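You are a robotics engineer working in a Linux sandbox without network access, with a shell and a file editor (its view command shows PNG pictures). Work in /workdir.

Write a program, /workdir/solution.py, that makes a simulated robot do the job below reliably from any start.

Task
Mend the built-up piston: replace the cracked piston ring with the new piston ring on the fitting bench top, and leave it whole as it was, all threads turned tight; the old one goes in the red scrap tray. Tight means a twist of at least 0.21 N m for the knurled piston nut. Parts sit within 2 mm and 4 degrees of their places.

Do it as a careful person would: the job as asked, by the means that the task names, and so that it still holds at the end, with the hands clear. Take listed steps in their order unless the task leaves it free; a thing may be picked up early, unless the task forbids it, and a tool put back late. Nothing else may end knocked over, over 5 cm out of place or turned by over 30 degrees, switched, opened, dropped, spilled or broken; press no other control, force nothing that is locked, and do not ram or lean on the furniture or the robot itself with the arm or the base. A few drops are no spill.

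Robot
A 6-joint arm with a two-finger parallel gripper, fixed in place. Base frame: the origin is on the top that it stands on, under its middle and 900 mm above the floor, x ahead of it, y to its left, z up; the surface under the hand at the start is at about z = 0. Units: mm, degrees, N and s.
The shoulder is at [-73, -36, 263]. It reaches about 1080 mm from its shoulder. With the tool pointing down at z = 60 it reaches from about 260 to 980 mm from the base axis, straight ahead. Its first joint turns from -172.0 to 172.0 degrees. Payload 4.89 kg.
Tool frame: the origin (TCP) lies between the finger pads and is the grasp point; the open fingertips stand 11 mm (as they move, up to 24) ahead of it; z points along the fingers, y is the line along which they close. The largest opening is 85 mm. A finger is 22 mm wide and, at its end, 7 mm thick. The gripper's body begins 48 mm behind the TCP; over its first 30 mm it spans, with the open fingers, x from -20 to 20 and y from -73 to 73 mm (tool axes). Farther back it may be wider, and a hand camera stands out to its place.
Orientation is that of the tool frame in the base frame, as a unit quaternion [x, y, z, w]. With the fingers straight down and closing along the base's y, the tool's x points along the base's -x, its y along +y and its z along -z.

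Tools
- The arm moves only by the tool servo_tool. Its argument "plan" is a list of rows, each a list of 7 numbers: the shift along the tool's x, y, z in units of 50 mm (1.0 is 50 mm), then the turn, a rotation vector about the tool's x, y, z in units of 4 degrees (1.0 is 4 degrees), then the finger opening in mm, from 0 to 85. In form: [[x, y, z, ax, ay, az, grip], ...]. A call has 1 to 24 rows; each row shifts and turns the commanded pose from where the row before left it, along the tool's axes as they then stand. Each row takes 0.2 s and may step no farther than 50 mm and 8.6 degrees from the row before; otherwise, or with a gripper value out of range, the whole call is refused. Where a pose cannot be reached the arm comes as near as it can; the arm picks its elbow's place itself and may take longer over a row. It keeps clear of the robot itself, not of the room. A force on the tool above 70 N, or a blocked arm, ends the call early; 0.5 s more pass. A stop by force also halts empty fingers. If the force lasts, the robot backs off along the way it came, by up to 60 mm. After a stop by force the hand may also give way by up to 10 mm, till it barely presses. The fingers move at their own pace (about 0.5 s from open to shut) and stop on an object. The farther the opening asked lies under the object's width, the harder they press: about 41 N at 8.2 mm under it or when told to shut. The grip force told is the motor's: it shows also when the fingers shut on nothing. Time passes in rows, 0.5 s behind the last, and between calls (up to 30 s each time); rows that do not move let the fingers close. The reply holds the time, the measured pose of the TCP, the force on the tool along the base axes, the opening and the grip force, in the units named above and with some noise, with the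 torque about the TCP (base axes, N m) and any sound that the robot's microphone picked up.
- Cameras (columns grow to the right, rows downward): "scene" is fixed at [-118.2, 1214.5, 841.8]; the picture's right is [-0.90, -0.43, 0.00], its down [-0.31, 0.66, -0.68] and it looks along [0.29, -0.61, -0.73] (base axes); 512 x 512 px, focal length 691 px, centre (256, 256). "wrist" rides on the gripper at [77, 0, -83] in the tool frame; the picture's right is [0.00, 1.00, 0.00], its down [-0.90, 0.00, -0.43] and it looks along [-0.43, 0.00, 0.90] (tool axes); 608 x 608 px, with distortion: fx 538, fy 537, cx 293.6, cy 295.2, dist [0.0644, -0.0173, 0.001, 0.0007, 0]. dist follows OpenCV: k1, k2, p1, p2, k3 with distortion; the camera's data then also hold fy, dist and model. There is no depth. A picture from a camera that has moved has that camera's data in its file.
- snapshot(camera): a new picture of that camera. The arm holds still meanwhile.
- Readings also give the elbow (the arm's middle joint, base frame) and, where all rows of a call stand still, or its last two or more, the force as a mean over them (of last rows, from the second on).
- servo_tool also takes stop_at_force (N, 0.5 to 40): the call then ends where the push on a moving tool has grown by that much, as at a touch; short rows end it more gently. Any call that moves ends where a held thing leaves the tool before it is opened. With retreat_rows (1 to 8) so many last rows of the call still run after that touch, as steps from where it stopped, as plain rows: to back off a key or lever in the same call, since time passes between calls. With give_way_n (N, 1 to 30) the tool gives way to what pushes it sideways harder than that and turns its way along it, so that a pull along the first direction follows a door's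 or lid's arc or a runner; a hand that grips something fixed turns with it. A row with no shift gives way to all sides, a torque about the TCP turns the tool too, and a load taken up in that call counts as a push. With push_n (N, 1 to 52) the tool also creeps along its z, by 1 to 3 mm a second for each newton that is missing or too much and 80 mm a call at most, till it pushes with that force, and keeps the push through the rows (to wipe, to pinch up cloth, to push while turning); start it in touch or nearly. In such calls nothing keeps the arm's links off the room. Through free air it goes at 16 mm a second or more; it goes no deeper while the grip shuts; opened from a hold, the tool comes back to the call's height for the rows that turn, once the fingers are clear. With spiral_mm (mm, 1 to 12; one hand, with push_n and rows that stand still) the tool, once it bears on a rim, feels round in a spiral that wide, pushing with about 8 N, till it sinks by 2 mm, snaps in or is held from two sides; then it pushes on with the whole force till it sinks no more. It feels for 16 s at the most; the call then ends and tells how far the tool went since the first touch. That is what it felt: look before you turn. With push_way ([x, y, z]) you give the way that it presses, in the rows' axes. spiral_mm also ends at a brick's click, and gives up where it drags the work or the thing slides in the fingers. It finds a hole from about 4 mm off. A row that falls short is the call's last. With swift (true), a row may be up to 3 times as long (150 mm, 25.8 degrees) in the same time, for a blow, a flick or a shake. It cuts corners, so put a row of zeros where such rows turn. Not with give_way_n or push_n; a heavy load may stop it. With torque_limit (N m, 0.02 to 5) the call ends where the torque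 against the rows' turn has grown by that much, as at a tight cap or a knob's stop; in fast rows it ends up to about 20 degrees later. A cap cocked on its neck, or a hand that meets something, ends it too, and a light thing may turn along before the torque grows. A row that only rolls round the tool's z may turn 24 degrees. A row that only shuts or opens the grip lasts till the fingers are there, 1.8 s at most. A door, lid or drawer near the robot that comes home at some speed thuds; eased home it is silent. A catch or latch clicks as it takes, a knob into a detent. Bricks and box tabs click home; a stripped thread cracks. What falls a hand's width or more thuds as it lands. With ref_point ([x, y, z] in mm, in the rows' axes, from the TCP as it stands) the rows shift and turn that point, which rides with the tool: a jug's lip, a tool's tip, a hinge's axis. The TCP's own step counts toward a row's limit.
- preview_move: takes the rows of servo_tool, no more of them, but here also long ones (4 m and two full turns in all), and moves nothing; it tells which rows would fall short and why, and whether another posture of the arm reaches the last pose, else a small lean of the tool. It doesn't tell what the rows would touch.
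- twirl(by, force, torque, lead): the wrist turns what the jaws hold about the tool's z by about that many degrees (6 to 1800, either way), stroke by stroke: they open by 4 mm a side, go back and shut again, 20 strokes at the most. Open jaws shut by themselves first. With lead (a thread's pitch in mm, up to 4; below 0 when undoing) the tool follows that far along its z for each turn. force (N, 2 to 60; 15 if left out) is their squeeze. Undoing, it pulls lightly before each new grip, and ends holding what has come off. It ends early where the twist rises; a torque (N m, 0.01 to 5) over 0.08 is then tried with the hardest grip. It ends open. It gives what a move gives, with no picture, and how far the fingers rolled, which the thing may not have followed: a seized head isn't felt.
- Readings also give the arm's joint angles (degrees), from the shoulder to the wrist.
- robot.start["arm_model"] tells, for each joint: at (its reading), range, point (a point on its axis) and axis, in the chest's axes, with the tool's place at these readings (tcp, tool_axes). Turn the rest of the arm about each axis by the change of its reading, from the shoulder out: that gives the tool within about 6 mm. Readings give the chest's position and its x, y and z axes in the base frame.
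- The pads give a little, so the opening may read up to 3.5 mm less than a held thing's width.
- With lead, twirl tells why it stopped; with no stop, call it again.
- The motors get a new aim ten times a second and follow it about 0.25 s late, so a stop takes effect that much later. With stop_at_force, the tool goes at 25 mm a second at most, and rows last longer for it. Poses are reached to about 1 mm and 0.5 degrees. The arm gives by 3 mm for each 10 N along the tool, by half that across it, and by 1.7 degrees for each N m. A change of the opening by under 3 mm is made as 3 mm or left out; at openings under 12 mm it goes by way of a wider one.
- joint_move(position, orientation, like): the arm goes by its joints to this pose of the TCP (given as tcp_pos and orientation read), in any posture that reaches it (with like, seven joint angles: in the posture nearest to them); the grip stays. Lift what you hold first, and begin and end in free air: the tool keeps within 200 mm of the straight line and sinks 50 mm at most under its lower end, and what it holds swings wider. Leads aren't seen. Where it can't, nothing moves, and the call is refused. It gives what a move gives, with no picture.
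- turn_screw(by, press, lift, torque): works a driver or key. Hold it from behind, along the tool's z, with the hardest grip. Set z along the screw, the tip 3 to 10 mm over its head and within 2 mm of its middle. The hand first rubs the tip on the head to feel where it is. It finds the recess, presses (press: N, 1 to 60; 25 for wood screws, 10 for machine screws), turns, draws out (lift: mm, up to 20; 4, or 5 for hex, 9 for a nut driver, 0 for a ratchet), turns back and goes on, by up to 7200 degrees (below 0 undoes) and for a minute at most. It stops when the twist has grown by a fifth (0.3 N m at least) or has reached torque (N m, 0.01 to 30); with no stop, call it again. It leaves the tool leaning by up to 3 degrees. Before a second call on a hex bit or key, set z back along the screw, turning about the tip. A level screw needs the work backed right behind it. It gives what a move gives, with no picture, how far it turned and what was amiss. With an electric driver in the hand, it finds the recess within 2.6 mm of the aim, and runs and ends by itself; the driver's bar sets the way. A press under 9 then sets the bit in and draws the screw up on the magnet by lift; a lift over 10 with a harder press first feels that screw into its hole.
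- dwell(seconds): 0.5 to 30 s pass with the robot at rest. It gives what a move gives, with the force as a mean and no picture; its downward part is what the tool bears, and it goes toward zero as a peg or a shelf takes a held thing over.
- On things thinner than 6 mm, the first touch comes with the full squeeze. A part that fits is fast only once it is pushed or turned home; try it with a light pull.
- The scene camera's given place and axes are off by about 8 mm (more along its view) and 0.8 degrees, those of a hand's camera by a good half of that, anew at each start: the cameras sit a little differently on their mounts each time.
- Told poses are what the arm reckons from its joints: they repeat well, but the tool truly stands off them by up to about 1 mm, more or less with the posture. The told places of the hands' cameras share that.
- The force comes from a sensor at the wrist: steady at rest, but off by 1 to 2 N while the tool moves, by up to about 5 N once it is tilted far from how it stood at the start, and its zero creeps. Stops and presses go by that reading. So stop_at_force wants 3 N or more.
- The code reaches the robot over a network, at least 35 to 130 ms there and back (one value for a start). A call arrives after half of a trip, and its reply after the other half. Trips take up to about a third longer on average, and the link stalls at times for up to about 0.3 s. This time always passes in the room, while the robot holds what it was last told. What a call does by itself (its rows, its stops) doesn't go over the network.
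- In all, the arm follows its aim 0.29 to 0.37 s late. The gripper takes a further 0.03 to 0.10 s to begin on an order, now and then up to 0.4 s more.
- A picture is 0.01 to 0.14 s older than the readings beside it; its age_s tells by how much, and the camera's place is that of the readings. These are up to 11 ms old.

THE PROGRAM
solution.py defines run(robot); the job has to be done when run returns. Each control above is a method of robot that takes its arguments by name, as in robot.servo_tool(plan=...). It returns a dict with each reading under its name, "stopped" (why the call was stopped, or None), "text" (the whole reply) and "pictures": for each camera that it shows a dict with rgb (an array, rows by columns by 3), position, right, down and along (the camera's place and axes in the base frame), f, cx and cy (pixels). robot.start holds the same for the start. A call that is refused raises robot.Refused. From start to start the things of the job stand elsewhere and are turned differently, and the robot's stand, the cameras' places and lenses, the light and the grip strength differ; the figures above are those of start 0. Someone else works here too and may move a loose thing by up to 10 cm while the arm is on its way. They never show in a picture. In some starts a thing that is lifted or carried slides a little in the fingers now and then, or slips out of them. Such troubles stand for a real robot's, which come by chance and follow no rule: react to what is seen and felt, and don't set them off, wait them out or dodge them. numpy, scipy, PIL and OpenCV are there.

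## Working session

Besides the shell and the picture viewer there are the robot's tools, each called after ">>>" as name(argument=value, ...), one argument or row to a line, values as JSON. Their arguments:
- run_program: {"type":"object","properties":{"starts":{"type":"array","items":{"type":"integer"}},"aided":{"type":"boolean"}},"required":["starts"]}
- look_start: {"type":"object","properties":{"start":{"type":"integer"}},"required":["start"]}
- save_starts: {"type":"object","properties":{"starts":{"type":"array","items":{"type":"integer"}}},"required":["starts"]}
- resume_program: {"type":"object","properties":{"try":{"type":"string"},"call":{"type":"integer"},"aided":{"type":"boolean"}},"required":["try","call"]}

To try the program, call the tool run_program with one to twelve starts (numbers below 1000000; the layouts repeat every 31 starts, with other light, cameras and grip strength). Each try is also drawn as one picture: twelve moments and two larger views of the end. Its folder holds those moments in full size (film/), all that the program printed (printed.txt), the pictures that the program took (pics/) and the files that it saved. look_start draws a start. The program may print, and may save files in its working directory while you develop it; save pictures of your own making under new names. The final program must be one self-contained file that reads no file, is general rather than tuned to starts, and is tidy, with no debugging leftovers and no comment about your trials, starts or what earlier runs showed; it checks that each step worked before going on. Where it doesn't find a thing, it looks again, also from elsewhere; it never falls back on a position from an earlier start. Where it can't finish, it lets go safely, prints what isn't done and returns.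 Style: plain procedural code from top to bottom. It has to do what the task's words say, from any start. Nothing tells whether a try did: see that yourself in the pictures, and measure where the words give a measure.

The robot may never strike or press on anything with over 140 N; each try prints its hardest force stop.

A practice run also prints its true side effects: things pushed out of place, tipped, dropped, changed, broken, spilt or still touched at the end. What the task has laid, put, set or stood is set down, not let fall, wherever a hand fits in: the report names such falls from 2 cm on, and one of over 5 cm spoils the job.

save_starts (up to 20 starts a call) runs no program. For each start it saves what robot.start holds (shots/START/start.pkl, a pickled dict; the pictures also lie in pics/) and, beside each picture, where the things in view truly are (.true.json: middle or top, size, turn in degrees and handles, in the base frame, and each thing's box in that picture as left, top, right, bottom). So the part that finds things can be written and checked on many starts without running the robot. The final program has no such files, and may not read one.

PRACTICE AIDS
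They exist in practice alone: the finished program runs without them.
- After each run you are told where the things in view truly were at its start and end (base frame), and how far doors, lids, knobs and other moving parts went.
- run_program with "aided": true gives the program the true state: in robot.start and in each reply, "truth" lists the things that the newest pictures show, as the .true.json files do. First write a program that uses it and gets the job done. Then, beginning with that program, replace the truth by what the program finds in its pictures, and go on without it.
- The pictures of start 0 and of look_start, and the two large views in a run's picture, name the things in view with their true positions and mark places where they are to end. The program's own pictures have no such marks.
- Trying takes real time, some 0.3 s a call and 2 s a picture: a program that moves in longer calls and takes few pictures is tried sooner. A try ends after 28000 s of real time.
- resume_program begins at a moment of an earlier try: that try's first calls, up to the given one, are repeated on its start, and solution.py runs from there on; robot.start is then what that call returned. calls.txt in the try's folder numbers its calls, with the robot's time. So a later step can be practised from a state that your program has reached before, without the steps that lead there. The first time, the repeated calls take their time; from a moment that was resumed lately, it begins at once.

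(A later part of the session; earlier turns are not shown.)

```bash
cd /workdir && ls && cat build.sh && cat src/a_vision.py
```

```text
__pycache__
build.sh
cal0.npy
head.py
lg.sh
m1.py
m2.py
mont.py
odd.sh
off.py
pics
pk.py
runs
shots
solution.py
src
src_010
start0
t1.py
t10.py
t11.py
t12.py
t13.py
t2.py
t3.py
t4.py
t5.py
t6.py
t7.py
t8.py
t9.py
v
#!/bin/sh
cd /workdir
if [ "$1" = final ]; then cat src/a_vision.py src/b_motion.py > solution.py
elif [ "$1" = fault ]; then cat src/a_vision.py src/b_motion.py src/c_debug.py src/d_fault.py > solution.py; echo "$2" >> solution.py
else cat src/a_vision.py src/b_motion.py src/c_debug.py > solution.py; fi
python3 -m py_compile solution.py && wc -l solution.py
"""Replace the cracked ring of a built-up piston and build the piston up again.

Lengths are in mm, angles in degrees, and places in the robot's base frame.
The place of a part is the middle of its underside.
"""
import cv2
import numpy as np
from scipy.optimize import least_squares
from scipy.spatial import cKDTree
from scipy.spatial.transform import Rotation

UP = np.array([0.0, 0.0, 1.0])

# Edges are circles (radius, height, side): side 1 shows only towards the eye, -1 only away from it, 0 all round.
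# "face" is a circle on the part's top face, "seat" the part's height on the piston, and "margin" how far
# the fingertips stay above its underside.
RING = dict(width=60.3, height=7, margin=1.6, colour="grey", face=(28.2, 7),
            edges=[(30.15, 7, 0), (26.25, 7, 0), (30.25, 0, 1), (26.3, 0, -1)])
PARTS = {
    "nut": dict(width=27.5, height=13, margin=2.5, seat=104, colour="brass", face=(9.7, 13),
                edges=[(13.45, 13, 0), (5.9, 13, 0), (13.75, 0, 1)]),
    "follower": dict(width=60, height=10, margin=2.0, seat=94, colour="grey", face=(22, 8),
                     edges=[(29.8, 8, 0), (14.9, 10, 0), (5.6, 10, 0), (29.8, 0, 1)]),
    "sound ring": dict(RING, seat=87),
    "spacer": dict(width=59, height=10, margin=2.5, seat=77, colour="bronze", face=(28, 10),
                   edges=[(29.4, 10, 0), (26.4, 10, 0), (29.55, 0, 1), (26.45, 0, -1)]),
    "cracked ring": dict(RING, seat=70, colour="brown"),
    "new ring": dict(RING, seat=70),
}
WHOLE_PISTON = dict(colour="grey", face=(22, 102), edges=[(29.8, 102, 0), (13.55, 117, 0), (5.9, 117, 0), (29.8, 94, 1)])
HUB_TOP, STUD_TOP, THREAD_START, PITCH = 94.0, 119.0, 113.2, 1.5
PISTON_COLUMNS = [(31, 69), (25, HUB_TOP), (5, STUD_TOP)]
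TRAY_HALF, TRAY_RIM, TRAY_FLOOR = np.array([65.0, 55.0]), 26.0, 4.0
TIGHT = 0.32

FIRST_JOINT = np.array([60.0, 0.0])
HAND_BOXES = [((-21, -74, -80), (21, 74, -35)), ((-46, -46, -250), (46, 46, -76)), ((0, -45, -150), (105, 45, -62))]
TRAVEL, OVERVIEW = 155.0, 290.0

state = {}


# ---------------------------------------------------------------- pictures

def unit(vector):
    return vector / np.maximum(np.linalg.norm(vector, axis=-1, keepdims=True), 1e-9)


def at(xy, z):
    return np.array([xy[0], xy[1], z], float)


def heading(angle):
    return np.stack([np.cos(np.radians(angle)), np.sin(np.radians(angle))], -1)


def soft(value, edge, width):
    return 0.5 + 0.5 * np.tanh((value - edge) / width)


def make_view(picture, on_hand):
    """A picture with its camera's data, and colour channels in which edges are sought."""
    rgb = np.asarray(picture["rgb"], np.float32)
    mix = np.array([[0.33, 0.34, 0.33], [1.5, -1.5, 0.0], [0.0, 1.5, -1.5]], np.float32)
    channels = cv2.GaussianBlur(20.4 * np.sqrt(rgb + 8) @ mix.T, (0, 0), 0.8)
    return dict(picture, rgb=rgb, on_hand=on_hand, channels=channels, clear=np.ones(rgb.shape[:2], np.float32))


def camera_of(view):
    """Place and axes of a view's camera, with the error of the hand camera's mount taken out."""
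    place = np.array(view["position"], float)
    axes = np.array([view["right"], view["down"], view["along"]], float).T
    if not view["on_hand"]:
        return place, axes
    mount = state["mount"]
    return place + axes @ mount[:3], axes @ Rotation.from_rotvec(mount[3:], degrees=True).as_matrix()


def project(view, points):
    place, axes = camera_of(view)
    local = (points - place) @ axes
    depth = np.maximum(local[..., 2], 1.0)
    x, y = np.clip(local[..., 0] / depth, -1.5, 1.5), np.clip(local[..., 1] / depth, -1.5, 1.5)
    k1, k2, p1, p2, k3 = view.get("dist", [0] * 5)
    rr = x * x + y * y
    radial = 1 + rr * (k1 + rr * (k2 + rr * k3))
    u = x * radial + 2 * p1 * x * y + p2 * (rr + 2 * x * x)
    v = y * radial + p1 * (rr + 2 * y * y) + 2 * p2 * x * y
    return np.stack([view["f"] * u + view["cx"], view.get("fy", view["f"]) * v + view["cy"]], -1)


def sample(image, pixels):
    """The image's values at any array of pixel places; zero outside it."""
    flat = pixels.reshape(-1, 2).astype(np.float32)
    padded = np.concatenate([flat, np.zeros((-len(flat) % 1024, 2), np.float32)]).reshape(-1, 1024, 2)
    values = cv2.remap(image, padded, None, cv2.INTER_LINEAR)
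    return values.reshape(-1, *image.shape[2:])[:len(flat)].reshape(pixels.shape[:-1] + image.shape[2:])


def level_grid(centre, z, reach, step):
    offsets = np.arange(-round(reach / step), round(reach / step) + 1) * step
    x, y = np.meshgrid(centre[0] + offsets, centre[1] + offsets)
    return np.stack([x, y, np.full_like(x, z)], -1)


def circle(place, normal, radius, height, count):
    """Points round a part's axis, and the outward direction at each; place and normal may be arrays."""
    place, normal = np.asarray(place, float)[..., None, :], np.asarray(normal, float)[..., None, :]
    second = unit(np.cross(normal, [1.0, 0.0, 0.01]))
    turn = heading(np.arange(count) * 360.0 / count)
    outward = turn[:, :1] * np.cross(second, normal) + turn[:, 1:] * second
    return place + height * normal + radius * outward, outward


def blank_out(view, points, margin):
    """Mark the outline of these points as hiding what lies behind."""
    hull = cv2.convexHull(project(view, points).reshape(-1, 2).round().astype(np.int32))
    cv2.fillConvexPoly(view["clear"], hull, 0)
    cv2.polylines(view["clear"], [hull], True, 0, 2 * margin + 1)


def colour_match(rgb, colour):
    """How well colours fit a name, from 0 to 1."""
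    total = rgb.sum(-1) + 15
    redness, yellowness = (rgb[..., 0] - rgb[..., 1]) / total, (rgb[..., 1] - rgb[..., 2]) / total
    if colour == "grey":
        return soft(-np.hypot(redness - 0.01, yellowness - 0.005), -0.06, 0.02)
    if colour == "blue":
        return soft(-(redness + yellowness), 0.04, 0.04)
    if colour == "red":
        return soft(redness - 1.5 * np.maximum(yellowness, 0), 0.07, 0.03) * soft(total, 60, 20)
    if colour == "bronze":
        return soft(redness, 0.085, 0.03) * soft(yellowness, 0.06, 0.03)
    if colour == "brown":
        return soft(redness, 0.04, 0.03) * soft(-total, -330, 60)
    return np.maximum(soft(yellowness, 0.1, 0.04), soft(total, 680, 30))


# ---------------------------------------------------------------- finding things

def piston_guesses(view):
    """Places on the bench where a view from the side shows the piston on its blue stand, best first."""
    place, _ = camera_of(view)
    grid = level_grid((0, 0), 0, 950, 3.0)
    pixels = project(view, grid + 82 * UP)
    bronze = sample(colour_match(view["rgb"], "bronze"), pixels)
    feet = grid[(bronze > 0.3) & (np.linalg.norm(grid, axis=-1) > 300)]
    if not len(feet):
        return []
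    bearing = np.degrees(np.arctan2(place[1] - feet[:, 1], place[0] - feet[:, 0]))[:, None]
    score = np.ones(len(feet))
    for colour, radius, z, spread in (("bronze", 29.5, 82, 55), ("grey", 30, 99, 55), ("grey", 23, 102, 110),
                                      ("brass", 12, 112, 50), ("blue", 22, 22, 40), ("blue", 36, 8, 70)):
        flat = feet[:, None, :2] + radius * heading(bearing + np.linspace(-spread, spread, 7))
        points = np.concatenate([flat, np.full(flat.shape[:2] + (1,), z)], -1)
        score *= 0.03 + sample(colour_match(view["rgb"], colour), project(view, points)).mean(1)
    guesses = []
    while len(guesses) < 3 and score.max() > 0.01:
        best = feet[score.argmax(), :2]
        guesses.append(best)
        score[np.linalg.norm(feet[:, :2] - best, axis=1) < 100] = 0
    return guesses


def visible(view, points, pixels):
    """Whether points are in the picture, and hidden neither by the hand nor by the piston."""
    clear = sample(view["clear"], pixels) > 0.99
    eye, _ = camera_of(view)
    for radius, top in PISTON_COLUMNS if "axis" in state else []:
        start = points[..., :2] - state["axis"]
        run = (eye[:2] - points[..., :2]) * (np.maximum(top - points[..., 2:], 0) / (eye[2] - points[..., 2:]))
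        share = np.clip(-(start * run).sum(-1) / ((run * run).sum(-1) + 1e-9), 0, 1)
        clear &= (np.linalg.norm(start + share[..., None] * run, axis=-1) > radius) | (points[..., 2] > top)
    return clear


def facing(view, points, outward, side):
    """Whether points of an edge lie on the side on which that edge shows."""
    return (side == 0) | (side * (unit(camera_of(view)[0] - points) * outward).sum(-1) > 0.12)


def edge_evidence(view, shape, places, normals, width=1.0, least_seen=0.75):
    """For each pose, the share of the shape's outline along which the picture shows an edge."""
    shown, seen, whole = 0, 0, 0
    for radius, height, side in shape["edges"]:
        points, outward = circle(places, normals, radius, height, 36)
        pixels = project(view, points)
        across = width * unit(project(view, points + 0.5 * outward) - pixels)
        along = across[..., ::-1] * [1, -1]
        rise, drift = (((sample(view["channels"], pixels + way) - sample(view["channels"], pixels - way)) ** 2).sum(-1)
                       for way in (across, along))
        weight = np.sqrt(radius) * facing(view, points, outward, side)
        clear = weight * visible(view, points, pixels)
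        shown = shown + (clear * rise / (rise + 12.0 ** 2 * width + 3 * drift)).sum(-1)
        seen, whole = seen + clear.sum(-1), whole + weight.sum(-1)
    return shown / np.maximum(seen, least_seen * whole)


def edge_points(view, shape, place, normal, reach):
    """The strongest edge within `reach` pixels of each point of the shape's outline."""
    steps = np.arange(-reach, reach + 0.01, 0.2)
    found = []
    for radius, height, side in shape["edges"]:
        points, outward = circle(place, normal, radius, height, 72)
        pixels = project(view, points)
        along = unit(project(view, points + 0.5 * np.cross(normal, outward)) - pixels)
        across = np.stack([along[:, 1], -along[:, 0]], -1)
        line = pixels[:, None] + steps[:, None] * across[:, None]
        change = sample(view["channels"], line + 0.7 * across[:, None]) - sample(view["channels"], line - 0.7 * across[:, None])
        strength = np.linalg.norm(change, axis=-1)
        peak = (strength * np.exp(-0.25 * (steps / reach) ** 2)).argmax(1)
        weights = np.maximum(strength - 0.8 * strength[np.arange(72), peak, None], 0) * (abs(steps - steps[peak, None]) < 1.1)
        shift = (weights * steps).sum(1) / (weights.sum(1) + 1e-9)
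        usable = (abs(steps[peak]) < reach - 0.1) & visible(view, points, pixels) & facing(view, points, outward, side)
        trust = usable * np.minimum(strength.max(1) / 15.0, 1.0)
        found.append((pixels + shift[:, None] * across, across * trust[:, None]))
    return found


def edge_misfit(view, shape, place, normal, found):
    return np.concatenate([((project(view, circle(place, normal, radius, height, 72)[0]) - pixels) * across).sum(1)
                           for (radius, height, _), (pixels, across) in zip(shape["edges"], found)])


def fit_pose(views, shape, place, normal, leeway, reaches=(3.0, 2.0, 1.6)):
    """Fit the shape's outline to the views; leeway is how far x, y, z and the lean may be expected to be off."""
    scale = np.array([*leeway[:3], np.radians(leeway[3]), np.radians(leeway[3])])
    sideways = circle(np.zeros(3), normal, 1, 0, 4)[1][:2]

    def pose(change):
        return place + change[:3] * scale[:3], unit(normal + (change[3:] * scale[3:]) @ sideways)

    change = np.zeros(5)
    for reach in reaches:
        found = [edge_points(view, shape, *pose(change), reach) for view in views]
        change = least_squares(lambda c: np.concatenate([robust(edge_misfit(view, shape, *pose(c), edges))
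                                                         for view, edges in zip(views, found)] + [c]), change).x
    return pose(change)


def robust(misfit):
    return np.sign(misfit) * 0.6 * np.sqrt(np.log1p((misfit / 0.6) ** 2))


def face_match(view, shape, places, normals):
    """For each pose, how well the top face has the shape's colour."""
    points, _ = circle(places, normals, *shape["face"], 24)
    pixels = project(view, points)
    clear = visible(view, points, pixels)
    return (clear * colour_match(sample(view["rgb"], pixels), shape["colour"])).sum(-1) / np.maximum(clear.sum(-1), 8)


def likeness(views, shape, places, normals, width=1.0, least_seen=0.75):
    return np.mean([edge_evidence(view, shape, places, normals, width, least_seen)
                    * (0.5 + 0.5 * face_match(view, shape, places, normals)) for view in views], 0)


def search_pose(views, shape, place, normal, spans, floor=-np.inf, least_seen=0.75, upright=False):
    """The likeliest pose near a guess, as (likeness, place, normal).

    The rows of spans are the shifts, and the leans, by which the guess may be off.
    """
    random = np.random.default_rng(0)
    spans = np.array(spans, float)
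    tries = random.uniform(-1, 1, (2500, len(spans))) * random.uniform(0.2, 1.2, (2500, 1))
    for width, scatter in ((2.5, 0.15), (2.0, 0.08), (1.5, 0.04), (1.0, 0.02), (1.0, 0.0)):
        places, normals = place + tries @ spans[:, :3], unit(normal + tries @ spans[:, 3:])
        places[:, 2] = np.maximum(places[:, 2], floor + shape["edges"][0][0] * np.hypot(normals[:, 0], normals[:, 1]))
        order = np.argsort(-likeness(views, shape, places, normals, width, least_seen))
        best = tries[order[:40]]
        tries = np.concatenate([best, np.repeat(best, 20, 0) + random.normal(0, scatter, (800, len(spans)))])
    place, normal = fit_pose(views, shape, places[order[0]], normals[order[0]], (2, 2, 2, 0.01 if upright else 4), (2.0, 1.6))
    return float(likeness(views, shape, place, normal, 1.0, least_seen)), place, normal


def find_level(view, shape, centre, z, reach):
    """Things of this shape that lie level at height z near the centre, as (evidence, place), best first."""
    eye, _ = camera_of(view)
    top = shape["edges"][0][1]
    step = max(np.linalg.norm(at(centre, z + top) - eye) / view["f"], 0.45)
    grid = level_grid(centre, z + top, reach + 34, step)
    votes = np.zeros(grid.shape[:2], np.float32)
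    for radius, height, _ in (edge for edge in shape["edges"] if edge[2] == 0):
        pixels = project(view, grid + (height - top) * UP)
        image, clear = sample(view["channels"], pixels), cv2.erode(sample(view["clear"], pixels), np.ones((5, 5))) > 0.99
        dx, dy = cv2.Sobel(image, -1, 1, 0) / 4, cv2.Sobel(image, -1, 0, 1) / 4
        xx, xy, yy = (dx * dx).sum(-1) * clear, (dx * dy).sum(-1) * clear, (dy * dy).sum(-1) * clear
        for c, s in heading(np.arange(20) * 9.0).astype(np.float32):
            radial = np.maximum(c * c * xx + 2 * c * s * xy + s * s * yy, 0)
            vote = np.sqrt(radius) * radial / (radial + 14.0 ** 2 + 3 * np.maximum(xx + yy - radial, 0))
            shift = round(s * radius / step), round(c * radius / step)
            votes += np.roll(vote, shift, (0, 1)) + np.roll(vote, (-shift[0], -shift[1]), (0, 1))
    votes[np.linalg.norm(grid[..., :2] - centre[:2], axis=-1) > reach] = 0
    things = []
    for _ in range(7):
        if votes.max() <= 0:
            break
        peak = grid.reshape(-1, 3)[votes.argmax()]
        votes[np.linalg.norm(grid - peak, axis=-1) < 9] = 0
        place, _ = fit_pose([view], shape, at(peak, z), UP, (3, 3, 0.01, 0.01), (2.0, 1.6))
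        things.append((float(likeness([view], shape, place, UP)), place))
    return sorted(things, key=lambda thing: -thing[0])


def find_tray(view, centre, reach):
    """The red tray near the centre, as (fit, middle, direction of its long side)."""
    step = 2.0
    grid = level_grid(centre, 0.75 * TRAY_RIM, reach + 100, step)
    pixels = project(view, grid)
    clear = sample(view["clear"], pixels) > 0.99
    red = (clear * (2 * sample(colour_match(view["rgb"], "red"), pixels) - 1)).astype(np.float32)
    offsets = level_grid((0, 0), 0, 100, step)[..., :2]
    best = (0.0, centre, 0.0)
    for angle in np.arange(0, 180, 3.0):
        beyond = (np.abs(offsets @ heading(np.array([angle, angle + 90])).T) - TRAY_HALF).max(-1)
        pattern = np.where(beyond < 0, 1.0, -1.0 * (beyond < 14)).astype(np.float32)
        fit = cv2.matchTemplate(red, pattern / np.abs(pattern).sum(), cv2.TM_CCORR)
        row, column = np.unravel_index(fit.argmax(), fit.shape)
        if fit.max() > best[0]:
            best = (fit.max(), grid[row + len(offsets) // 2, column + len(offsets) // 2, :2], angle)
    return best


def bench_cover(view, grid):
    """Which points of a grid on the bench the view shows, and which of them show bare wood."""
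    pixels = project(view, grid)
    rgb = sample(cv2.GaussianBlur(view["rgb"], (0, 0), 1.5), pixels)
    seen = visible(view, grid, pixels)
    total = rgb.sum(-1) + 15
    yellowness = (rgb[..., 1] - rgb[..., 2]) / total
    likely = seen & (yellowness > 0.02) & (np.linalg.norm(grid - grid.mean((0, 1)), axis=-1) < 160)
    if not likely.any():
        return seen, likely
    wood = ((yellowness > 0.4 * np.median(yellowness[likely])) & (total > 0.45 * np.median(total[likely]))
            & (rgb[..., 0] - rgb[..., 1] < 0.13 * total))
    size = round(18 / np.linalg.norm(grid[0, 1] - grid[0, 0])) | 1
    other = cv2.morphologyEx((~wood | ~seen).astype(np.uint8), cv2.MORPH_OPEN, cv2.getStructuringElement(cv2.MORPH_ELLIPSE, (size, size)))
    return seen, seen & (other == 0)
```

```bash
cd /workdir && sed -n 1,400p src/b_motion.py
```

```text
# ---------------------------------------------------------------- moving the hand

class Slipped(Exception):
    """The held part has left the fingers."""


class Stuck(Exception):
    """The job cannot go on."""


def finger_reach(opening):
    """How far the fingertips stand ahead of the TCP."""
    return np.sqrt(57.5 ** 2 - (opening / 2 - 5.5) ** 2) - 32.8


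def tilt_of(normal):
    return np.degrees(np.arccos(np.clip(normal[2], -1, 1)))


def hand_axes(yaw, normal=UP):
    """Tool axes with the fingers pointing against the normal and the camera looking towards yaw."""
    side = unit(np.cross(normal, at(heading(yaw), 0)))
    return np.stack([np.cross(normal, side), side, -normal], -1)


def rest_yaw(place):
    """The yaw at which the wrist is in the middle of its range."""
    x, y = place[:2] - FIRST_JOINT
    return np.degrees(np.arctan2(y, x) - np.arcsin(min(133 / np.hypot(x, y), 1)))


def reach_left(place, normal):
    """How much farther the arm could stretch with the hand in this pose."""
    wrist = place + 242 * normal
    outward = np.sqrt(max(np.sum((wrist[:2] - FIRST_JOINT) ** 2) - 133 ** 2, 0)) - 100
    return 817 - np.hypot(outward, wrist[2] - 263)


def tool_pose():
    reading = state["reading"]
    return np.array(reading["tcp_pos"], float), Rotation.from_quat(reading["orientation"]).as_matrix()


def measured_pose():
    """The hand's pose in one array: place, yaw and normal."""
    place, axes = tool_pose()
    joints = state["reading"]["joint angles"]
    rough = joints[0] - joints[-1]
    yaw = rough + (np.degrees(np.arctan2(-axes[0, 1], axes[1, 1])) - rough + 180) % 360 - 180
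    return np.array([*place, yaw, *-axes[:, 2]])


def take_reading(reply, aim=None):
    """Keep a reply, follow the pose that the arm is aiming at, and notice the loss of a held part."""
    state["reading"] = reply
    pose = measured_pose()
    if aim is None or reply["stopped"] or np.linalg.norm(pose[:3] - aim[:3]) > 2.5:
        aim = pose
    state["aim"] = aim + 0.3 * (pose - aim)
    name = state["held"]
    if name and ("left the tool" in (reply["stopped"] or "") or not grips(name)):
        state["where"][name], state["held"] = held_pose()[0], None
        raise Slipped(name)
    return reply["stopped"]


def grips(name):
    reading = state["reading"]
    return abs(reading["gripper_width"] - PARTS[name]["width"]) < 3.5 and reading["gripper_force"] > 5


def held_pose():
    place, axes = tool_pose()
    offset, normal = state["hold"]
    return place + axes @ offset, axes @ normal


def move(robot, place, yaw, normal=UP, pace=35.0, turn=8.0, **options):
    """Go straight to a pose, by `pace` and `turn` a row; tells whether nothing stopped the hand."""
    goal = np.array([*place, yaw, *normal])
    while True:
        way = goal - state["aim"]
        count = int(max(np.linalg.norm(way[:3]) / pace, (abs(way[3]) + 60 * np.linalg.norm(way[4:])) / turn)) + 1
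        poses = state["aim"] + np.arange(min(count, 24) + 1)[:, None] / count * way
        axes = [hand_axes(pose[3], unit(pose[4:])) for pose in poses]
        plan = [[*(before.T @ way[:3] / count / 50).tolist(),
                 *(Rotation.from_matrix(before.T @ after).as_rotvec(degrees=True) / 4).tolist(), state["opening"]]
                for before, after in zip(axes, axes[1:])]
        if take_reading(robot.servo_tool(plan=plan, **options), poses[-1]):
            return False
        if count <= 24:
            return True
        if np.linalg.norm(state["aim"][:3] - poses[-1][:3]) > 20:
            return False


def set_fingers(robot, opening):
    state["opening"] = float(np.clip(opening, 0, 85))
    take_reading(robot.servo_tool(plan=[[0, 0, 0, 0, 0, 0, state["opening"]]] * 2), state["aim"])


def rise(robot, z=TRAVEL):
    """Draw the hand back along its fingers, and up to this height."""
    aim = state["aim"]
    if aim[2] < z - 5:
        normal = unit(aim[4:])
        move(robot, aim[:3] + (z - aim[2]) / normal[2] * normal, aim[3], normal, pace=20)


def go_over(robot, xy, z=TRAVEL, yaw=None, wary=False):
    """Travel above the work to a place, leaning outward as far as the reach needs, and warily far from the piston."""
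    rise(robot, min(z, TRAVEL))
    wary = wary or ("axis" in state and np.linalg.norm(xy[:2] - state["axis"]) > 270)
    options = dict(stop_at_force=7) if wary else {}
    place, outward = at(xy, z), at(heading(rest_yaw(xy)), 0)
    normal = next((normal for normal in unit(UP - np.arange(0, 0.8, 0.02)[:, None] * outward)
                   if reach_left(place, normal) > 25), None)
    if normal is None:
        return False
    return move(robot, place, rest_yaw(xy) if yaw is None else yaw, normal, **options)


def look(robot):
    """A view from the hand's camera, with the fingers masked out."""
    view = make_view(robot.snapshot(camera="wrist")["pictures"]["wrist"], True)
    place, axes = tool_pose()
    half = state["reading"]["gripper_width"] / 2
    tip = finger_reach(2 * half)
    outline = [(11, half + 0.5, tip), (11, half + 7, tip), (11, half + 0.5, -30), (13, half + 22, tip - 22),
               (19, half + 50, -30)]
    for side in (-1, 1):
        corners = np.array([(end * x, side * y, z) for x, y, z in outline for end in (-1, 1)])
        blank_out(view, place + corners @ axes.T, 2)
    return view


def past_held_part(view):
    """The view with the held part masked out too."""
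    view = dict(view, clear=view["clear"].copy())
    if state["held"]:
        part = PARTS[state["held"]]
        blank_out(view, np.concatenate([circle(*held_pose(), part["width"] / 2, height, 24)[0]
                                        for height in (0, part["height"])]), 8)
    return view


# ---------------------------------------------------------------- the survey

def calibrate(views, axis):
    """Fit the mount of the hand's camera, and the piston's axis, to views of the whole piston."""
    leeway = np.array([4, 4, 4, 0.5, 0.5, 0.5])

    def misfit(guess, weigh):
        state["mount"] = guess[:6]
        return np.concatenate([weigh(edge_misfit(view, WHOLE_PISTON, at(guess[6:], 0), UP, view["edges"]))
                               for view in views] + [1.5 * guess[:6] / leeway])

    guess = np.concatenate([state["mount"], axis])
    for weigh, reach in ((np.asarray, 2.5), (robust, 2.0), (robust, 1.6)):
        guess = least_squares(misfit, guess, args=(weigh,)).x
        state["mount"] = guess[:6]
        for view in views:
            place, _ = fit_pose([view], WHOLE_PISTON, at(guess[6:], 0), UP, (2, 2, 2, 0.01), (reach + 1.5, reach))
            view["edges"] = edge_points(view, WHOLE_PISTON, place, UP, reach)
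    return guess[6:]


def sight_piston(robot, guess, reach):
    """A view from the hand, and the whole piston's place in it, or None."""
    view = look(robot)
    for score, place in find_level(view, WHOLE_PISTON, guess, 0, reach)[:2]:
        score, place, _ = search_pose([view], WHOLE_PISTON, place, UP, np.diag([3, 3, 6, 0, 0, 0])[:3], upright=True)
        if score > 0.45:
            view["edges"] = edge_points(view, WHOLE_PISTON, place, UP, 2.5)
            return view, place[:2]
    return view, None


def find_piston(robot):
    """Bring the hand over the piston and return the piston's rough place."""
    start = state["aim"]
    scene = robot.start["pictures"]["scene"]
    for bearing in (0, -20, 20, -40, 40):
        lookout = FIRST_JOINT + 580 * heading(rest_yaw(start) + 13 + bearing)
        for guess in piston_guesses(make_view(scene, False)) + [lookout]:
            if go_over(robot, guess, OVERVIEW, state["aim"][3], wary=guess is lookout):
                go_over(robot, guess, OVERVIEW, wary=guess is lookout)
            _, place = sight_piston(robot, guess, 160)
            if place is not None:
                return place
        scene = robot.snapshot(camera="scene")["pictures"]["scene"]
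    raise Stuck("the piston was not found")


def survey(robot):
    """Measure the piston from all round, map the bench, and make out the new ring and the tray."""
    axis = find_piston(robot)
    rest, views, overviews = rest_yaw(axis), [], []
    for aside, z, roll in ((0, OVERVIEW, 0), (0, OVERVIEW, -120), (0, 190, -120), (0, 190, 120), (0, OVERVIEW, 120),
                           (60, 190, 0), (-60, 190, 0), (0, TRAVEL, 0), (0, 135, 0)):
        go_over(robot, axis + aside * heading(rest + 90), z, rest + roll)
        view, place = sight_piston(robot, axis, 16)
        if z == OVERVIEW:
            overviews.append(view)
        if place is not None:
            views.append(view)
            axis = calibrate(views, place if len(views) == 1 else axis)
    if len(views) < 6:
        raise Stuck("the piston could not be measured")
    state["axis"] = axis
    state["where"] = {name: at(axis, part["seat"]) for name, part in PARTS.items() if name != "new ring"}

    trays = [find_tray(view, axis, 340) for view in overviews]
    _, middle, angle = max(trays, key=lambda tray: tray[0])
    state["tray"] = middle, angle
    grid = level_grid(axis, 0, 400, 4.0)
    bare = np.any([bench_cover(view, grid)[1] for view in overviews], 0)
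    state["clutter"] = grid[~bare & (beyond_tray(grid) > 20)][:, :2]
    rings = [ring for view in overviews for ring in find_level(view, RING, axis, 0, 300)]
    state["where"]["new ring"] = max(rings, key=lambda ring: ring[0])[1]
    locate(robot, "new ring")
    locate_tray(robot)


def beyond_tray(places):
    """How far places lie outside the tray's rim; below zero they are inside it."""
    middle, angle = state["tray"]
    return (np.abs((places[..., :2] - middle) @ heading(np.array([angle, angle + 90])).T) - TRAY_HALF).max(-1)


def lookouts(robot, place):
    """Yield views from above, each with the middle of what it shows: of this place, then of all round the piston."""
    rest = rest_yaw(state["axis"])
    if go_over(robot, place[:2] - 50 * heading(rest_yaw(place)), 260):
        yield past_held_part(look(robot)), place[:2]
    for roll in (0, -80, -155, 80, 155):
        go_over(robot, state["axis"], OVERVIEW, rest + roll)
        yield past_held_part(look(robot)), state["axis"] + 170 * heading(rest + roll)


def locate_tray(robot):
    def confirm(guess):
        for _ in range(3):
            if not go_over(robot, guess, 185):
                return False
            fit, middle, angle = find_tray(past_held_part(look(robot)), guess, 130)
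            if fit > 0.5 and np.linalg.norm(middle - guess) < 30:
                state["tray"] = middle, angle
                return True
            if fit < 0.2:
                return False
            guess = middle
        return False

    if confirm(state["tray"][0]):
        return
    for view, centre in lookouts(robot, state["tray"][0]):
        fit, middle, _ = find_tray(view, centre, 220)
        if fit > 0.3 and confirm(middle):
            return
    raise Stuck("the scrap tray was not found")


# ---------------------------------------------------------------- finding a part

def on_piston(place):
    return np.linalg.norm(place[:2] - state["axis"]) < 32 and place[2] > 60


def is_another(name, place):
    return any(np.linalg.norm(place - other) < 9 for key, other in state["where"].items()
               if key != name and not on_piston(other))


def level_on_piston(view, name):
    """The part's likeliest pose round the hub or stud, as (likeness, place, normal)."""
    part = PARTS[name]
    lift = 5.0 if name == "nut" else 0.5
    return search_pose([view], part, at(state["axis"], part["seat"] + lift - 0.5), UP,
                       np.diag([0.8, 0.8, lift, 0, 0, 0])[:3], least_seen=0.5, upright=True)


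def level_on_bench(view, name, guess):
    """The part's likeliest pose flat on the bench or in the tray, as (likeness, place, normal)."""
    floor = TRAY_FLOOR if beyond_tray(guess) < 0 else 0
    things = [thing for thing in find_level(view, PARTS[name], guess, floor, 25) if not is_another(name, thing[1])]
    return (*things[0], UP) if things else (0.0, guess, UP)


def examine(robot, name, guess, thorough):
    """Look at a place from close by; the part's pose if it is there, else None."""
    part, high = PARTS[name], on_piston(guess)
    xy = state["axis"] if high else guess[:2]
    away = np.degrees(np.arctan2(*(state["axis"] - xy)[::-1]))
    near = not high and np.linalg.norm(state["axis"] - xy) < 100
    roll = np.clip((away - rest_yaw(xy) + 180) % 360 - 180, -120, 120) if near else 0
    if not go_over(robot, xy, TRAVEL + 15 * high, rest_yaw(xy) + roll):
        return None
    views = [look(robot)]
    score, place, normal = level_on_piston(views[0], name) if high else level_on_bench(views[0], name, guess)
    if score > 0.48:
        return place, normal
    if not thorough:
        return None
    for turn in (-45, 45):
        go_over(robot, xy, TRAVEL + 15 * high, rest_yaw(xy) + roll + turn)
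        views.append(look(robot))
    if high:
        middle, spans, floor = at(xy, (part["seat"] + STUD_TOP) / 2), [22, 22, (STUD_TOP - part["seat"]) / 2, 0.5, 0.5], -np.inf
    else:
        middle, spans, floor = at(xy, 8), [14, 14, 10, 0.5, 0.5], 0
    score, place, normal = search_pose(views, part, middle, UP, np.diag(spans + [0])[:5], floor, 0.6)
    return (place, normal) if score > 0.5 and not is_another(name, place) else None


def guesses_for(robot, name):
    """Yield places where a part may be, each with whether it may lie askew there."""
    last = state["where"][name]
    if on_piston(last) or last[2] < 30:
        yield last, False
    tried = []
    for count, (view, centre) in enumerate(lookouts(robot, last)):
        things = [(score, place) for score, place in find_level(view, PARTS[name], centre, 0, 200)
                  if score > 0.25 and not is_another(name, place) and np.linalg.norm(place[:2] - state["axis"]) < 400]
        if count == 0 and np.linalg.norm(last[:2] - state["axis"]) < 90:
            things.append((0.5, at(state["axis"], HUB_TOP)))
        for _, place in sorted(things, key=lambda thing: -thing[0])[:3]:
            if all(np.linalg.norm(place - other) > 8 for other in tried):
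                tried.append(place)
                yield place, True


def locate(robot, name):
    """Find a part, beginning where it was last, and return its place and normal."""
    for guess, thorough in guesses_for(robot, name):
        pose = examine(robot, name, guess, thorough)
        if pose:
            state["where"][name] = pose[0]
            return pose
    raise Stuck(f"the {name} was not found")


# ---------------------------------------------------------------- handling parts

def obstacles(name):
    """Points on the bench from which the fingers and this part have to keep away."""
    grid = level_grid(state["tray"][0], 0, 90, 3.0)
    points = [state["clutter"], grid[abs(beyond_tray(grid) + 1) < 2][:, :2]]
    points += [circle(place, UP, PARTS[other]["width"] / 2, 0, 36)[0][:, :2]
               for other, place in state["where"].items() if other != name and not on_piston(place)]
    return cKDTree(np.concatenate(points))


def best_approach(name, place, normal, leans):
    """The yaw and the hand's normal that leave the most room round a part, with the least leaning."""
    part, tree = PARTS[name], obstacles(name)
    piston = np.concatenate([circle(at(state["axis"], 0), UP, radius, z, 24)[0]
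                             for radius, z in ((31, 60), (31, 80), (31, 104), (14, STUD_TOP))])
    tips = np.array([(x, side * (part["width"] / 2 + 11), 0) for x in (-9, 0, 9) for side in (-1, 1)])
    options = []
    for roll in np.arange(-160, 161, 8.0):
        yaw = rest_yaw(place) + roll
        for lean in leans:
            hand = Rotation.from_rotvec(lean * hand_axes(yaw, normal)[:, 1], degrees=True).apply(normal)
            axes, tcp = hand_axes(yaw, hand), place + 22 * hand
            local = (piston - tcp) @ axes
            body = min(np.linalg.norm(local - np.clip(local, low, high), axis=1).min() for low, high in HAND_BOXES)
            fingers = tree.query((place + tips @ axes.T)[:, :2])[0].min()
            if on_piston(place):
                body, fingers = 15, 15 - 40 * abs(axes[2, 1])
            score = (6 * min(body, 12) + 0.3 * min(body, 30) + 4 * min(fingers, 9) + 0.6 * min(fingers, 22)
                     + 3 * min(reach_left(tcp + 30 * UP, hand), 25) - 0.05 * abs(roll) - abs(lean)
                     - 60 * abs(axes[2, 1]))
            options.append((score, yaw, hand))
    return max(options, key=lambda option: option[0])[1:]


def measure_hold(robot):
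    """See how the part sits in the fingers; returns the view, and whether the part was made out."""
    view, (tcp, axes), part = look(robot), tool_pose(), PARTS[state["held"]]
    expected, normal = held_pose()
    spans = np.zeros((4, 6))
    spans[:3, :3], spans[3, 3:] = (axes * [7, 1.5, 5]).T, 0.35 * axes[:, 0]
    score, place, normal = search_pose([view], part, expected, normal, spans)
    if score < 0.45:
        return view, False
    if abs(place[2] - expected[2]) < 1.8:
        # One picture tells distance poorly, so a part that has not plainly slid keeps the height at which it was taken.
        sight = place - camera_of(view)[0]
        place, normal = fit_pose([view], part, place + sight * (expected[2] - place[2]) / sight[2], normal, (2, 2, 0.01, 4))
    normal = unit(axes.T @ normal * [1, 0, 1])
    state["hold"] = axes.T @ (place - tcp), normal if tilt_of(-normal) > 1.2 else -UP
    return view, True


def note_hold(name, place, normal):
    tcp, axes = tool_pose()
    state["held"], state["hold"] = name, (axes.T @ (place - tcp) * [1, 0, 1], axes.T @ normal)
```

```bash
cd /workdir && sed -n 401,900p src/b_motion.py
```

```text
def let_go(robot, room=12):
    state["held"] = None
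    set_fingers(robot, state["reading"]["gripper_width"] + room)


def reach_for(robot, name, place, normal):
    """Bring the open fingers round a part; tells whether they got there without a touch."""
    part = PARTS[name]
    yaw, hand = best_approach(name, place, normal, (0, -8, 8, -16, 16, -24, 24, -32, 32))
    slant = np.linalg.norm(np.cross(hand, normal))
    tcp = place + (part["margin"] + 11 * slant) * normal + finger_reach(part["width"]) * hand
    state["opening"] = part["width"] + 15
    above = tcp + (max(TRAVEL, tcp[2] + 20) - tcp[2]) / hand[2] * hand
    rise(robot)
    move(robot, above, yaw, hand)
    if not on_piston(place):
        move(robot, tcp + 30 * hand, yaw, hand, pace=20)
    move(robot, tcp + 4 * hand, yaw, hand, pace=5, stop_at_force=6)
    return not state["reading"]["stopped"] and move(robot, tcp, yaw, hand, pace=2, stop_at_force=6)


def pick_up(robot, name, place, normal):
    """Take a part and lift it clear; tells whether it is in the hand."""
    if not reach_for(robot, name, place, normal):
        return False
    if name == "nut" and on_piston(place) and tilt_of(normal) < 5:
        if not unscrew(robot):
            return False
    else:
        set_fingers(robot, PARTS[name]["width"] - 12)
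        if not grips(name):
            set_fingers(robot, PARTS[name]["width"] + 15)
            return False
        note_hold(name, place, normal)
    aim = state["aim"]
    clear = STUD_TOP + 8 - held_pose()[0][2] if on_piston(place) else 10
    if not move(robot, aim[:3] + max(clear, 5) * UP, aim[3], unit(aim[4:]), pace=5, stop_at_force=18):
        let_go(robot)
        return False
    rise(robot)
    return True


def carry(robot, place, yaw, normal=UP, **options):
    """Move so that the held part comes to this place with this normal."""
    offset, held_normal = state["hold"]
    levelling = Rotation.align_vectors([[0, 0, -1]], [held_normal])[0].as_matrix()
    hand = -(hand_axes(yaw, normal) @ levelling)[:, 2]
    return move(robot, place - hand_axes(yaw, hand) @ offset, yaw, hand, **options)


def set_down(robot, place):
    """Lower the held part until the bench or tray bears it, and let go; tells whether that was done."""
    name = state["held"]
    yaw, normal = best_approach(name, place, UP, (0, -4, 4, -8, 8, -12, 12, -16, 16))
    place = place + PARTS[name]["width"] / 2 * np.hypot(*normal[:2]) * UP
    go_over(robot, place, yaw=yaw)
    carry(robot, place + 32 * UP, yaw, normal, pace=20)
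    for depth, pace in ((-6, 5), (4, 2), (12, 2)):
        if not carry(robot, place - depth * UP, yaw, normal, pace=pace, stop_at_force=4):
            break
    if not state["reading"]["stopped"] or held_pose()[0][2] > place[2] + 4.5:
        rise(robot)
        return False
    state["where"][name] = at(held_pose()[0], 0)
    let_go(robot, 10)
    rise(robot)
    return True


def free_spot(name):
    """A place on the bare bench near the piston with room round it."""
    spots = level_grid(state["axis"], 0, 250, 6.0).reshape(-1, 3)
    room = obstacles(name).query(spots[:, :2])[0]
    distance = np.linalg.norm(spots[:, :2] - state["axis"], axis=1)
    stretch = np.linalg.norm(spots[:, :2] - FIRST_JOINT, axis=1)
    usable = (room > 45) & (distance > 135) & (stretch > 350) & (stretch < 860) & (beyond_tray(spots) > 0)
    if not usable.any():
        raise Stuck(f"there is no room on the bench for the {name}")
    return spots[usable][(np.minimum(room, 85) - 0.3 * distance)[usable].argmax()]


def put_on_bench(robot):
    name = state["held"]
    for _ in range(5):
        spot = free_spot(name)
        go_over(robot, spot)
        view = past_held_part(measure_hold(robot)[0])
        grid = level_grid(spot, 0, 100, 4.0)
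        seen, bare = bench_cover(view, grid)
        taken = (seen & ~bare)[np.linalg.norm(grid - spot, axis=-1) < 45].mean() > 0.1
        taken |= any(score > 0.5 for score, _ in find_level(view, RING, spot, 0, 70))
        if not taken and set_down(robot, spot):
            return
        state["clutter"] = np.concatenate([state["clutter"], circle(spot, UP, 25, 0, 12)[0][:, :2]])
    raise Stuck(f"the {name} could not be set down")


def put_in_tray(robot):
    for _ in range(3):
        locate_tray(robot)
        measure_hold(robot)
        if set_down(robot, at(state["tray"][0], TRAY_FLOOR)):
            return
    raise Stuck("the cracked ring could not be set down in the tray")


def slide_down(robot, xy, yaw, entry, seat):
    """Lower the held part from above the entry, easing it sideways where it catches; returns the height reached."""
    for count, shift in enumerate([(0, 0), *(0.7 * heading(yaw + np.array([180, 0, 90, 270])))]):
        if count:
            carry(robot, at(xy + shift, held_pose()[0][2] + 2), yaw, pace=1)
        carry(robot, at(xy + shift, seat - 4), yaw, pace=2, stop_at_force=5)
        height = held_pose()[0][2]
        if not seat + 1.5 < height < entry - 2.5:
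            break
    return height


def put_on_piston(robot):
    """Lower the held part over the stud and hub onto its seat; one that sits badly in the hand goes back to the bench."""
    name, axis = state["held"], state["axis"]
    seat = THREAD_START if name == "nut" else PARTS[name]["seat"]
    entry = STUD_TOP if name in ("nut", "follower") else HUB_TOP
    yaw = rest_yaw(axis)
    for shift in [(0, 0), (0, 0), *heading(yaw + np.array([180, 0, 90, 270]))]:
        go_over(robot, axis)
        if not measure_hold(robot)[1] or tilt_of(-state["hold"][1]) > 8:
            break
        xy = axis + shift
        if not carry(robot, at(xy, entry + 3), yaw, pace=4, stop_at_force=5):
            continue
        if slide_down(robot, xy + 0.7 * (xy - held_pose()[0][:2]), yaw, entry, seat) < max(seat + 2, entry - 10):
            state["where"][name] = at(axis, seat)
            let_go(robot)
            return
    put_on_bench(robot)


def bring(robot, name, arrived, put):
    """Take a part from wherever it is and put it, until it is seen to have arrived."""
    for _ in range(9):
        place, normal = locate(robot, name)
        if arrived(robot, name, place, normal):
            return
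        try:
            if pick_up(robot, name, place, normal):
                put(robot)
        except Slipped:
            print(f"The {name} slipped out of the fingers; looking for it.")
        if state["opening"] < PARTS[name]["width"]:
            set_fingers(robot, PARTS[name]["width"] + 15)
        rise(robot)
        state["opening"] = 85.0
    raise Stuck(f"the {name} could not be brought to its place")


def lies_on_bench(robot, name, place, normal):
    return place[2] < 3 and tilt_of(normal) < 4 and beyond_tray(place) > 0


def lies_in_tray(robot, name, place, normal):
    if place[2] > TRAY_FLOOR + 4:
        return False
    locate_tray(robot)
    return beyond_tray(place) < -20


def is_seated(robot, name, place, normal):
    highest = THREAD_START if name == "nut" else PARTS[name]["seat"]
    return (np.linalg.norm(place[:2] - state["axis"]) < 1.9 and tilt_of(normal) < 3.5
            and PARTS[name]["seat"] - 2 < place[2] < highest + 1.8)


# ---------------------------------------------------------------- the nut

def meet_nut(robot):
    """Look how high the nut stands on the stud and put the open fingers round it; returns that height."""
    nut, axis, yaw = PARTS["nut"], state["axis"], state["aim"][3]
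    score, place, _ = level_on_piston(look(robot), "nut")
    if score < 0.4:
        return None
    state["opening"] = nut["width"] + 14
    tcp = at(axis, place[2] + nut["margin"] + finger_reach(nut["width"]))
    return place[2] if move(robot, tcp, yaw, pace=3, stop_at_force=6) else None


def nut_lifts(robot, force):
    """Pull lightly at the gripped nut; tells whether it came up, and eases the pull where it did not."""
    aim = state["aim"]
    if move(robot, aim[:3] + (2.5 + 0.4 * force) * UP, aim[3], unit(aim[4:]), pace=1, stop_at_force=force):
        return True
    move(robot, aim[:3], aim[3], unit(aim[4:]), pace=1, stop_at_force=force)
    return False


def unscrew(robot):
    """Turn the nut off the stud; tells whether it is in the hand."""
    nut = PARTS["nut"]
    for _ in range(10):
        height = meet_nut(robot)
        if height is None:
            return False
        off = False
        if height > THREAD_START - 1.2:
            set_fingers(robot, nut["width"] - 12)
            off = nut_lifts(robot, 10)
        if not off:
            by = np.clip((THREAD_START + 1 - height) / PITCH * 360, 360, 900)
            off = "come off" in (take_reading(robot.twirl(by=-float(by), force=25, lead=-PITCH, torque=1.0)) or "")
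        if off and grips("nut"):
            state["opening"] = nut["width"] - 12
            note_hold("nut", tool_pose()[0] - (nut["margin"] + finger_reach(nut["width"])) * UP, UP)
            return True
        set_fingers(robot, nut["width"] + 14)
    raise Stuck("the nut does not come off")


def turn_wrist(robot, by, turn, **options):
    """Roll the hand clockwise as seen from above; tells whether nothing stopped it."""
    aim = state["aim"]
    return move(robot, aim[:3], aim[3] - by, unit(aim[4:]), turn=turn, **options)


def start_thread(robot):
    """Turn the loose nut under a light push; tells whether it then holds against a light pull."""
    set_fingers(robot, PARTS["nut"]["width"] + 14)
    turn_wrist(robot, state["aim"][3] - rest_yaw(state["axis"]) - 150, 8)
    if meet_nut(robot) is None:
        return False
    set_fingers(robot, PARTS["nut"]["width"] - 12)
    for _ in range(3):
        if take_reading(robot.servo_tool(plan=[[0, 0, 0, 0, 0, 2.5, state["opening"]]] * 10, push_n=4, torque_limit=0.2)):
            break
    aim = state["aim"]
    holds = not nut_lifts(robot, 5)
    if not holds:
        move(robot, aim[:3], aim[3], unit(aim[4:]), pace=1, stop_at_force=4)
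    set_fingers(robot, PARTS["nut"]["width"] + 14)
    return holds


def tighten(robot):
    """Give the nut a slow turn with the hardest grip; returns the twist that it bore."""
    turn_wrist(robot, state["aim"][3] - rest_yaw(state["axis"]) - 60, 8)
    if meet_nut(robot) is None:
        return 0.0
    slack = np.mean([robot.dwell(seconds=0.5)["wrist_torque"][2] for _ in range(3)])
    set_fingers(robot, 0)
    twists = [0.0] * 3
    while np.mean(twists[-3:]) < TIGHT and len(twists) < 55:
        turn_wrist(robot, 2 if twists[-1] > 0.12 else 3, 1.5)
        twists.append(state["reading"]["wrist_torque"][2] - slack)
    set_fingers(robot, PARTS["nut"]["width"] + 14)
    return np.mean(twists[-3:])


def screw_on(robot):
    """Fit the nut, run it down the stud and tighten it."""
    nut = PARTS["nut"]
    for _ in range(3):
        bring(robot, "nut", is_seated, put_on_piston)
        if not reach_for(robot, "nut", at(state["axis"], state["where"]["nut"][2]), UP):
            continue
        for _ in range(10):
            height = meet_nut(robot)
            if height is None:
                break
            if height > THREAD_START - 3 and not start_thread(robot):
                continue
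            down = height < nut["seat"] + 0.5 or take_reading(robot.twirl(by=1800, force=20, lead=PITCH))
            set_fingers(robot, nut["width"] + 14)
            if down and tighten(robot) >= TIGHT and (meet_nut(robot) or np.inf) < nut["seat"] + 2:
                return
    raise Stuck("the nut could not be tightened on its seat")


# ---------------------------------------------------------------- the job

def withdraw(robot):
    """Set down what is still held, and take the open hand up and away from the work."""
    try:
        if state["held"]:
            put_on_bench(robot)
    except (Slipped, Stuck):
        if state["held"]:
            state["held"], aim = None, state["aim"]
            move(robot, at(aim, 15), aim[3], unit(aim[4:]), pace=5, stop_at_force=4)
    let_go(robot)
    rise(robot, 250)


def run(robot):
    state.clear()
    state.update(mount=np.zeros(6), held=None, opening=85.0)
    take_reading(robot.start)
    steps = [("find the piston, the new ring and the tray", survey, ())]
    steps += [(f"take off the {name}", bring, (name, lies_on_bench, put_on_bench))
              for name in ("nut", "follower", "sound ring", "spacer")]
    steps += [("put the cracked ring in the tray", bring, ("cracked ring", lies_in_tray, put_in_tray))]
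    steps += [(f"fit the {name}", bring, (name, is_seated, put_on_piston))
              for name in ("new ring", "spacer", "sound ring", "follower")]
    steps += [("fit and tighten the nut", screw_on, ())]
    try:
        while steps:
            _, step, arguments = steps[0]
            step(robot, *arguments)
            steps.pop(0)
        print("The piston is mended and its nut is tight.")
    except (Stuck, robot.Refused) as trouble:
        print(f"Stopped: {trouble}. Not done: {'; '.join(step[0] for step in steps)}.")
    withdraw(robot)
```

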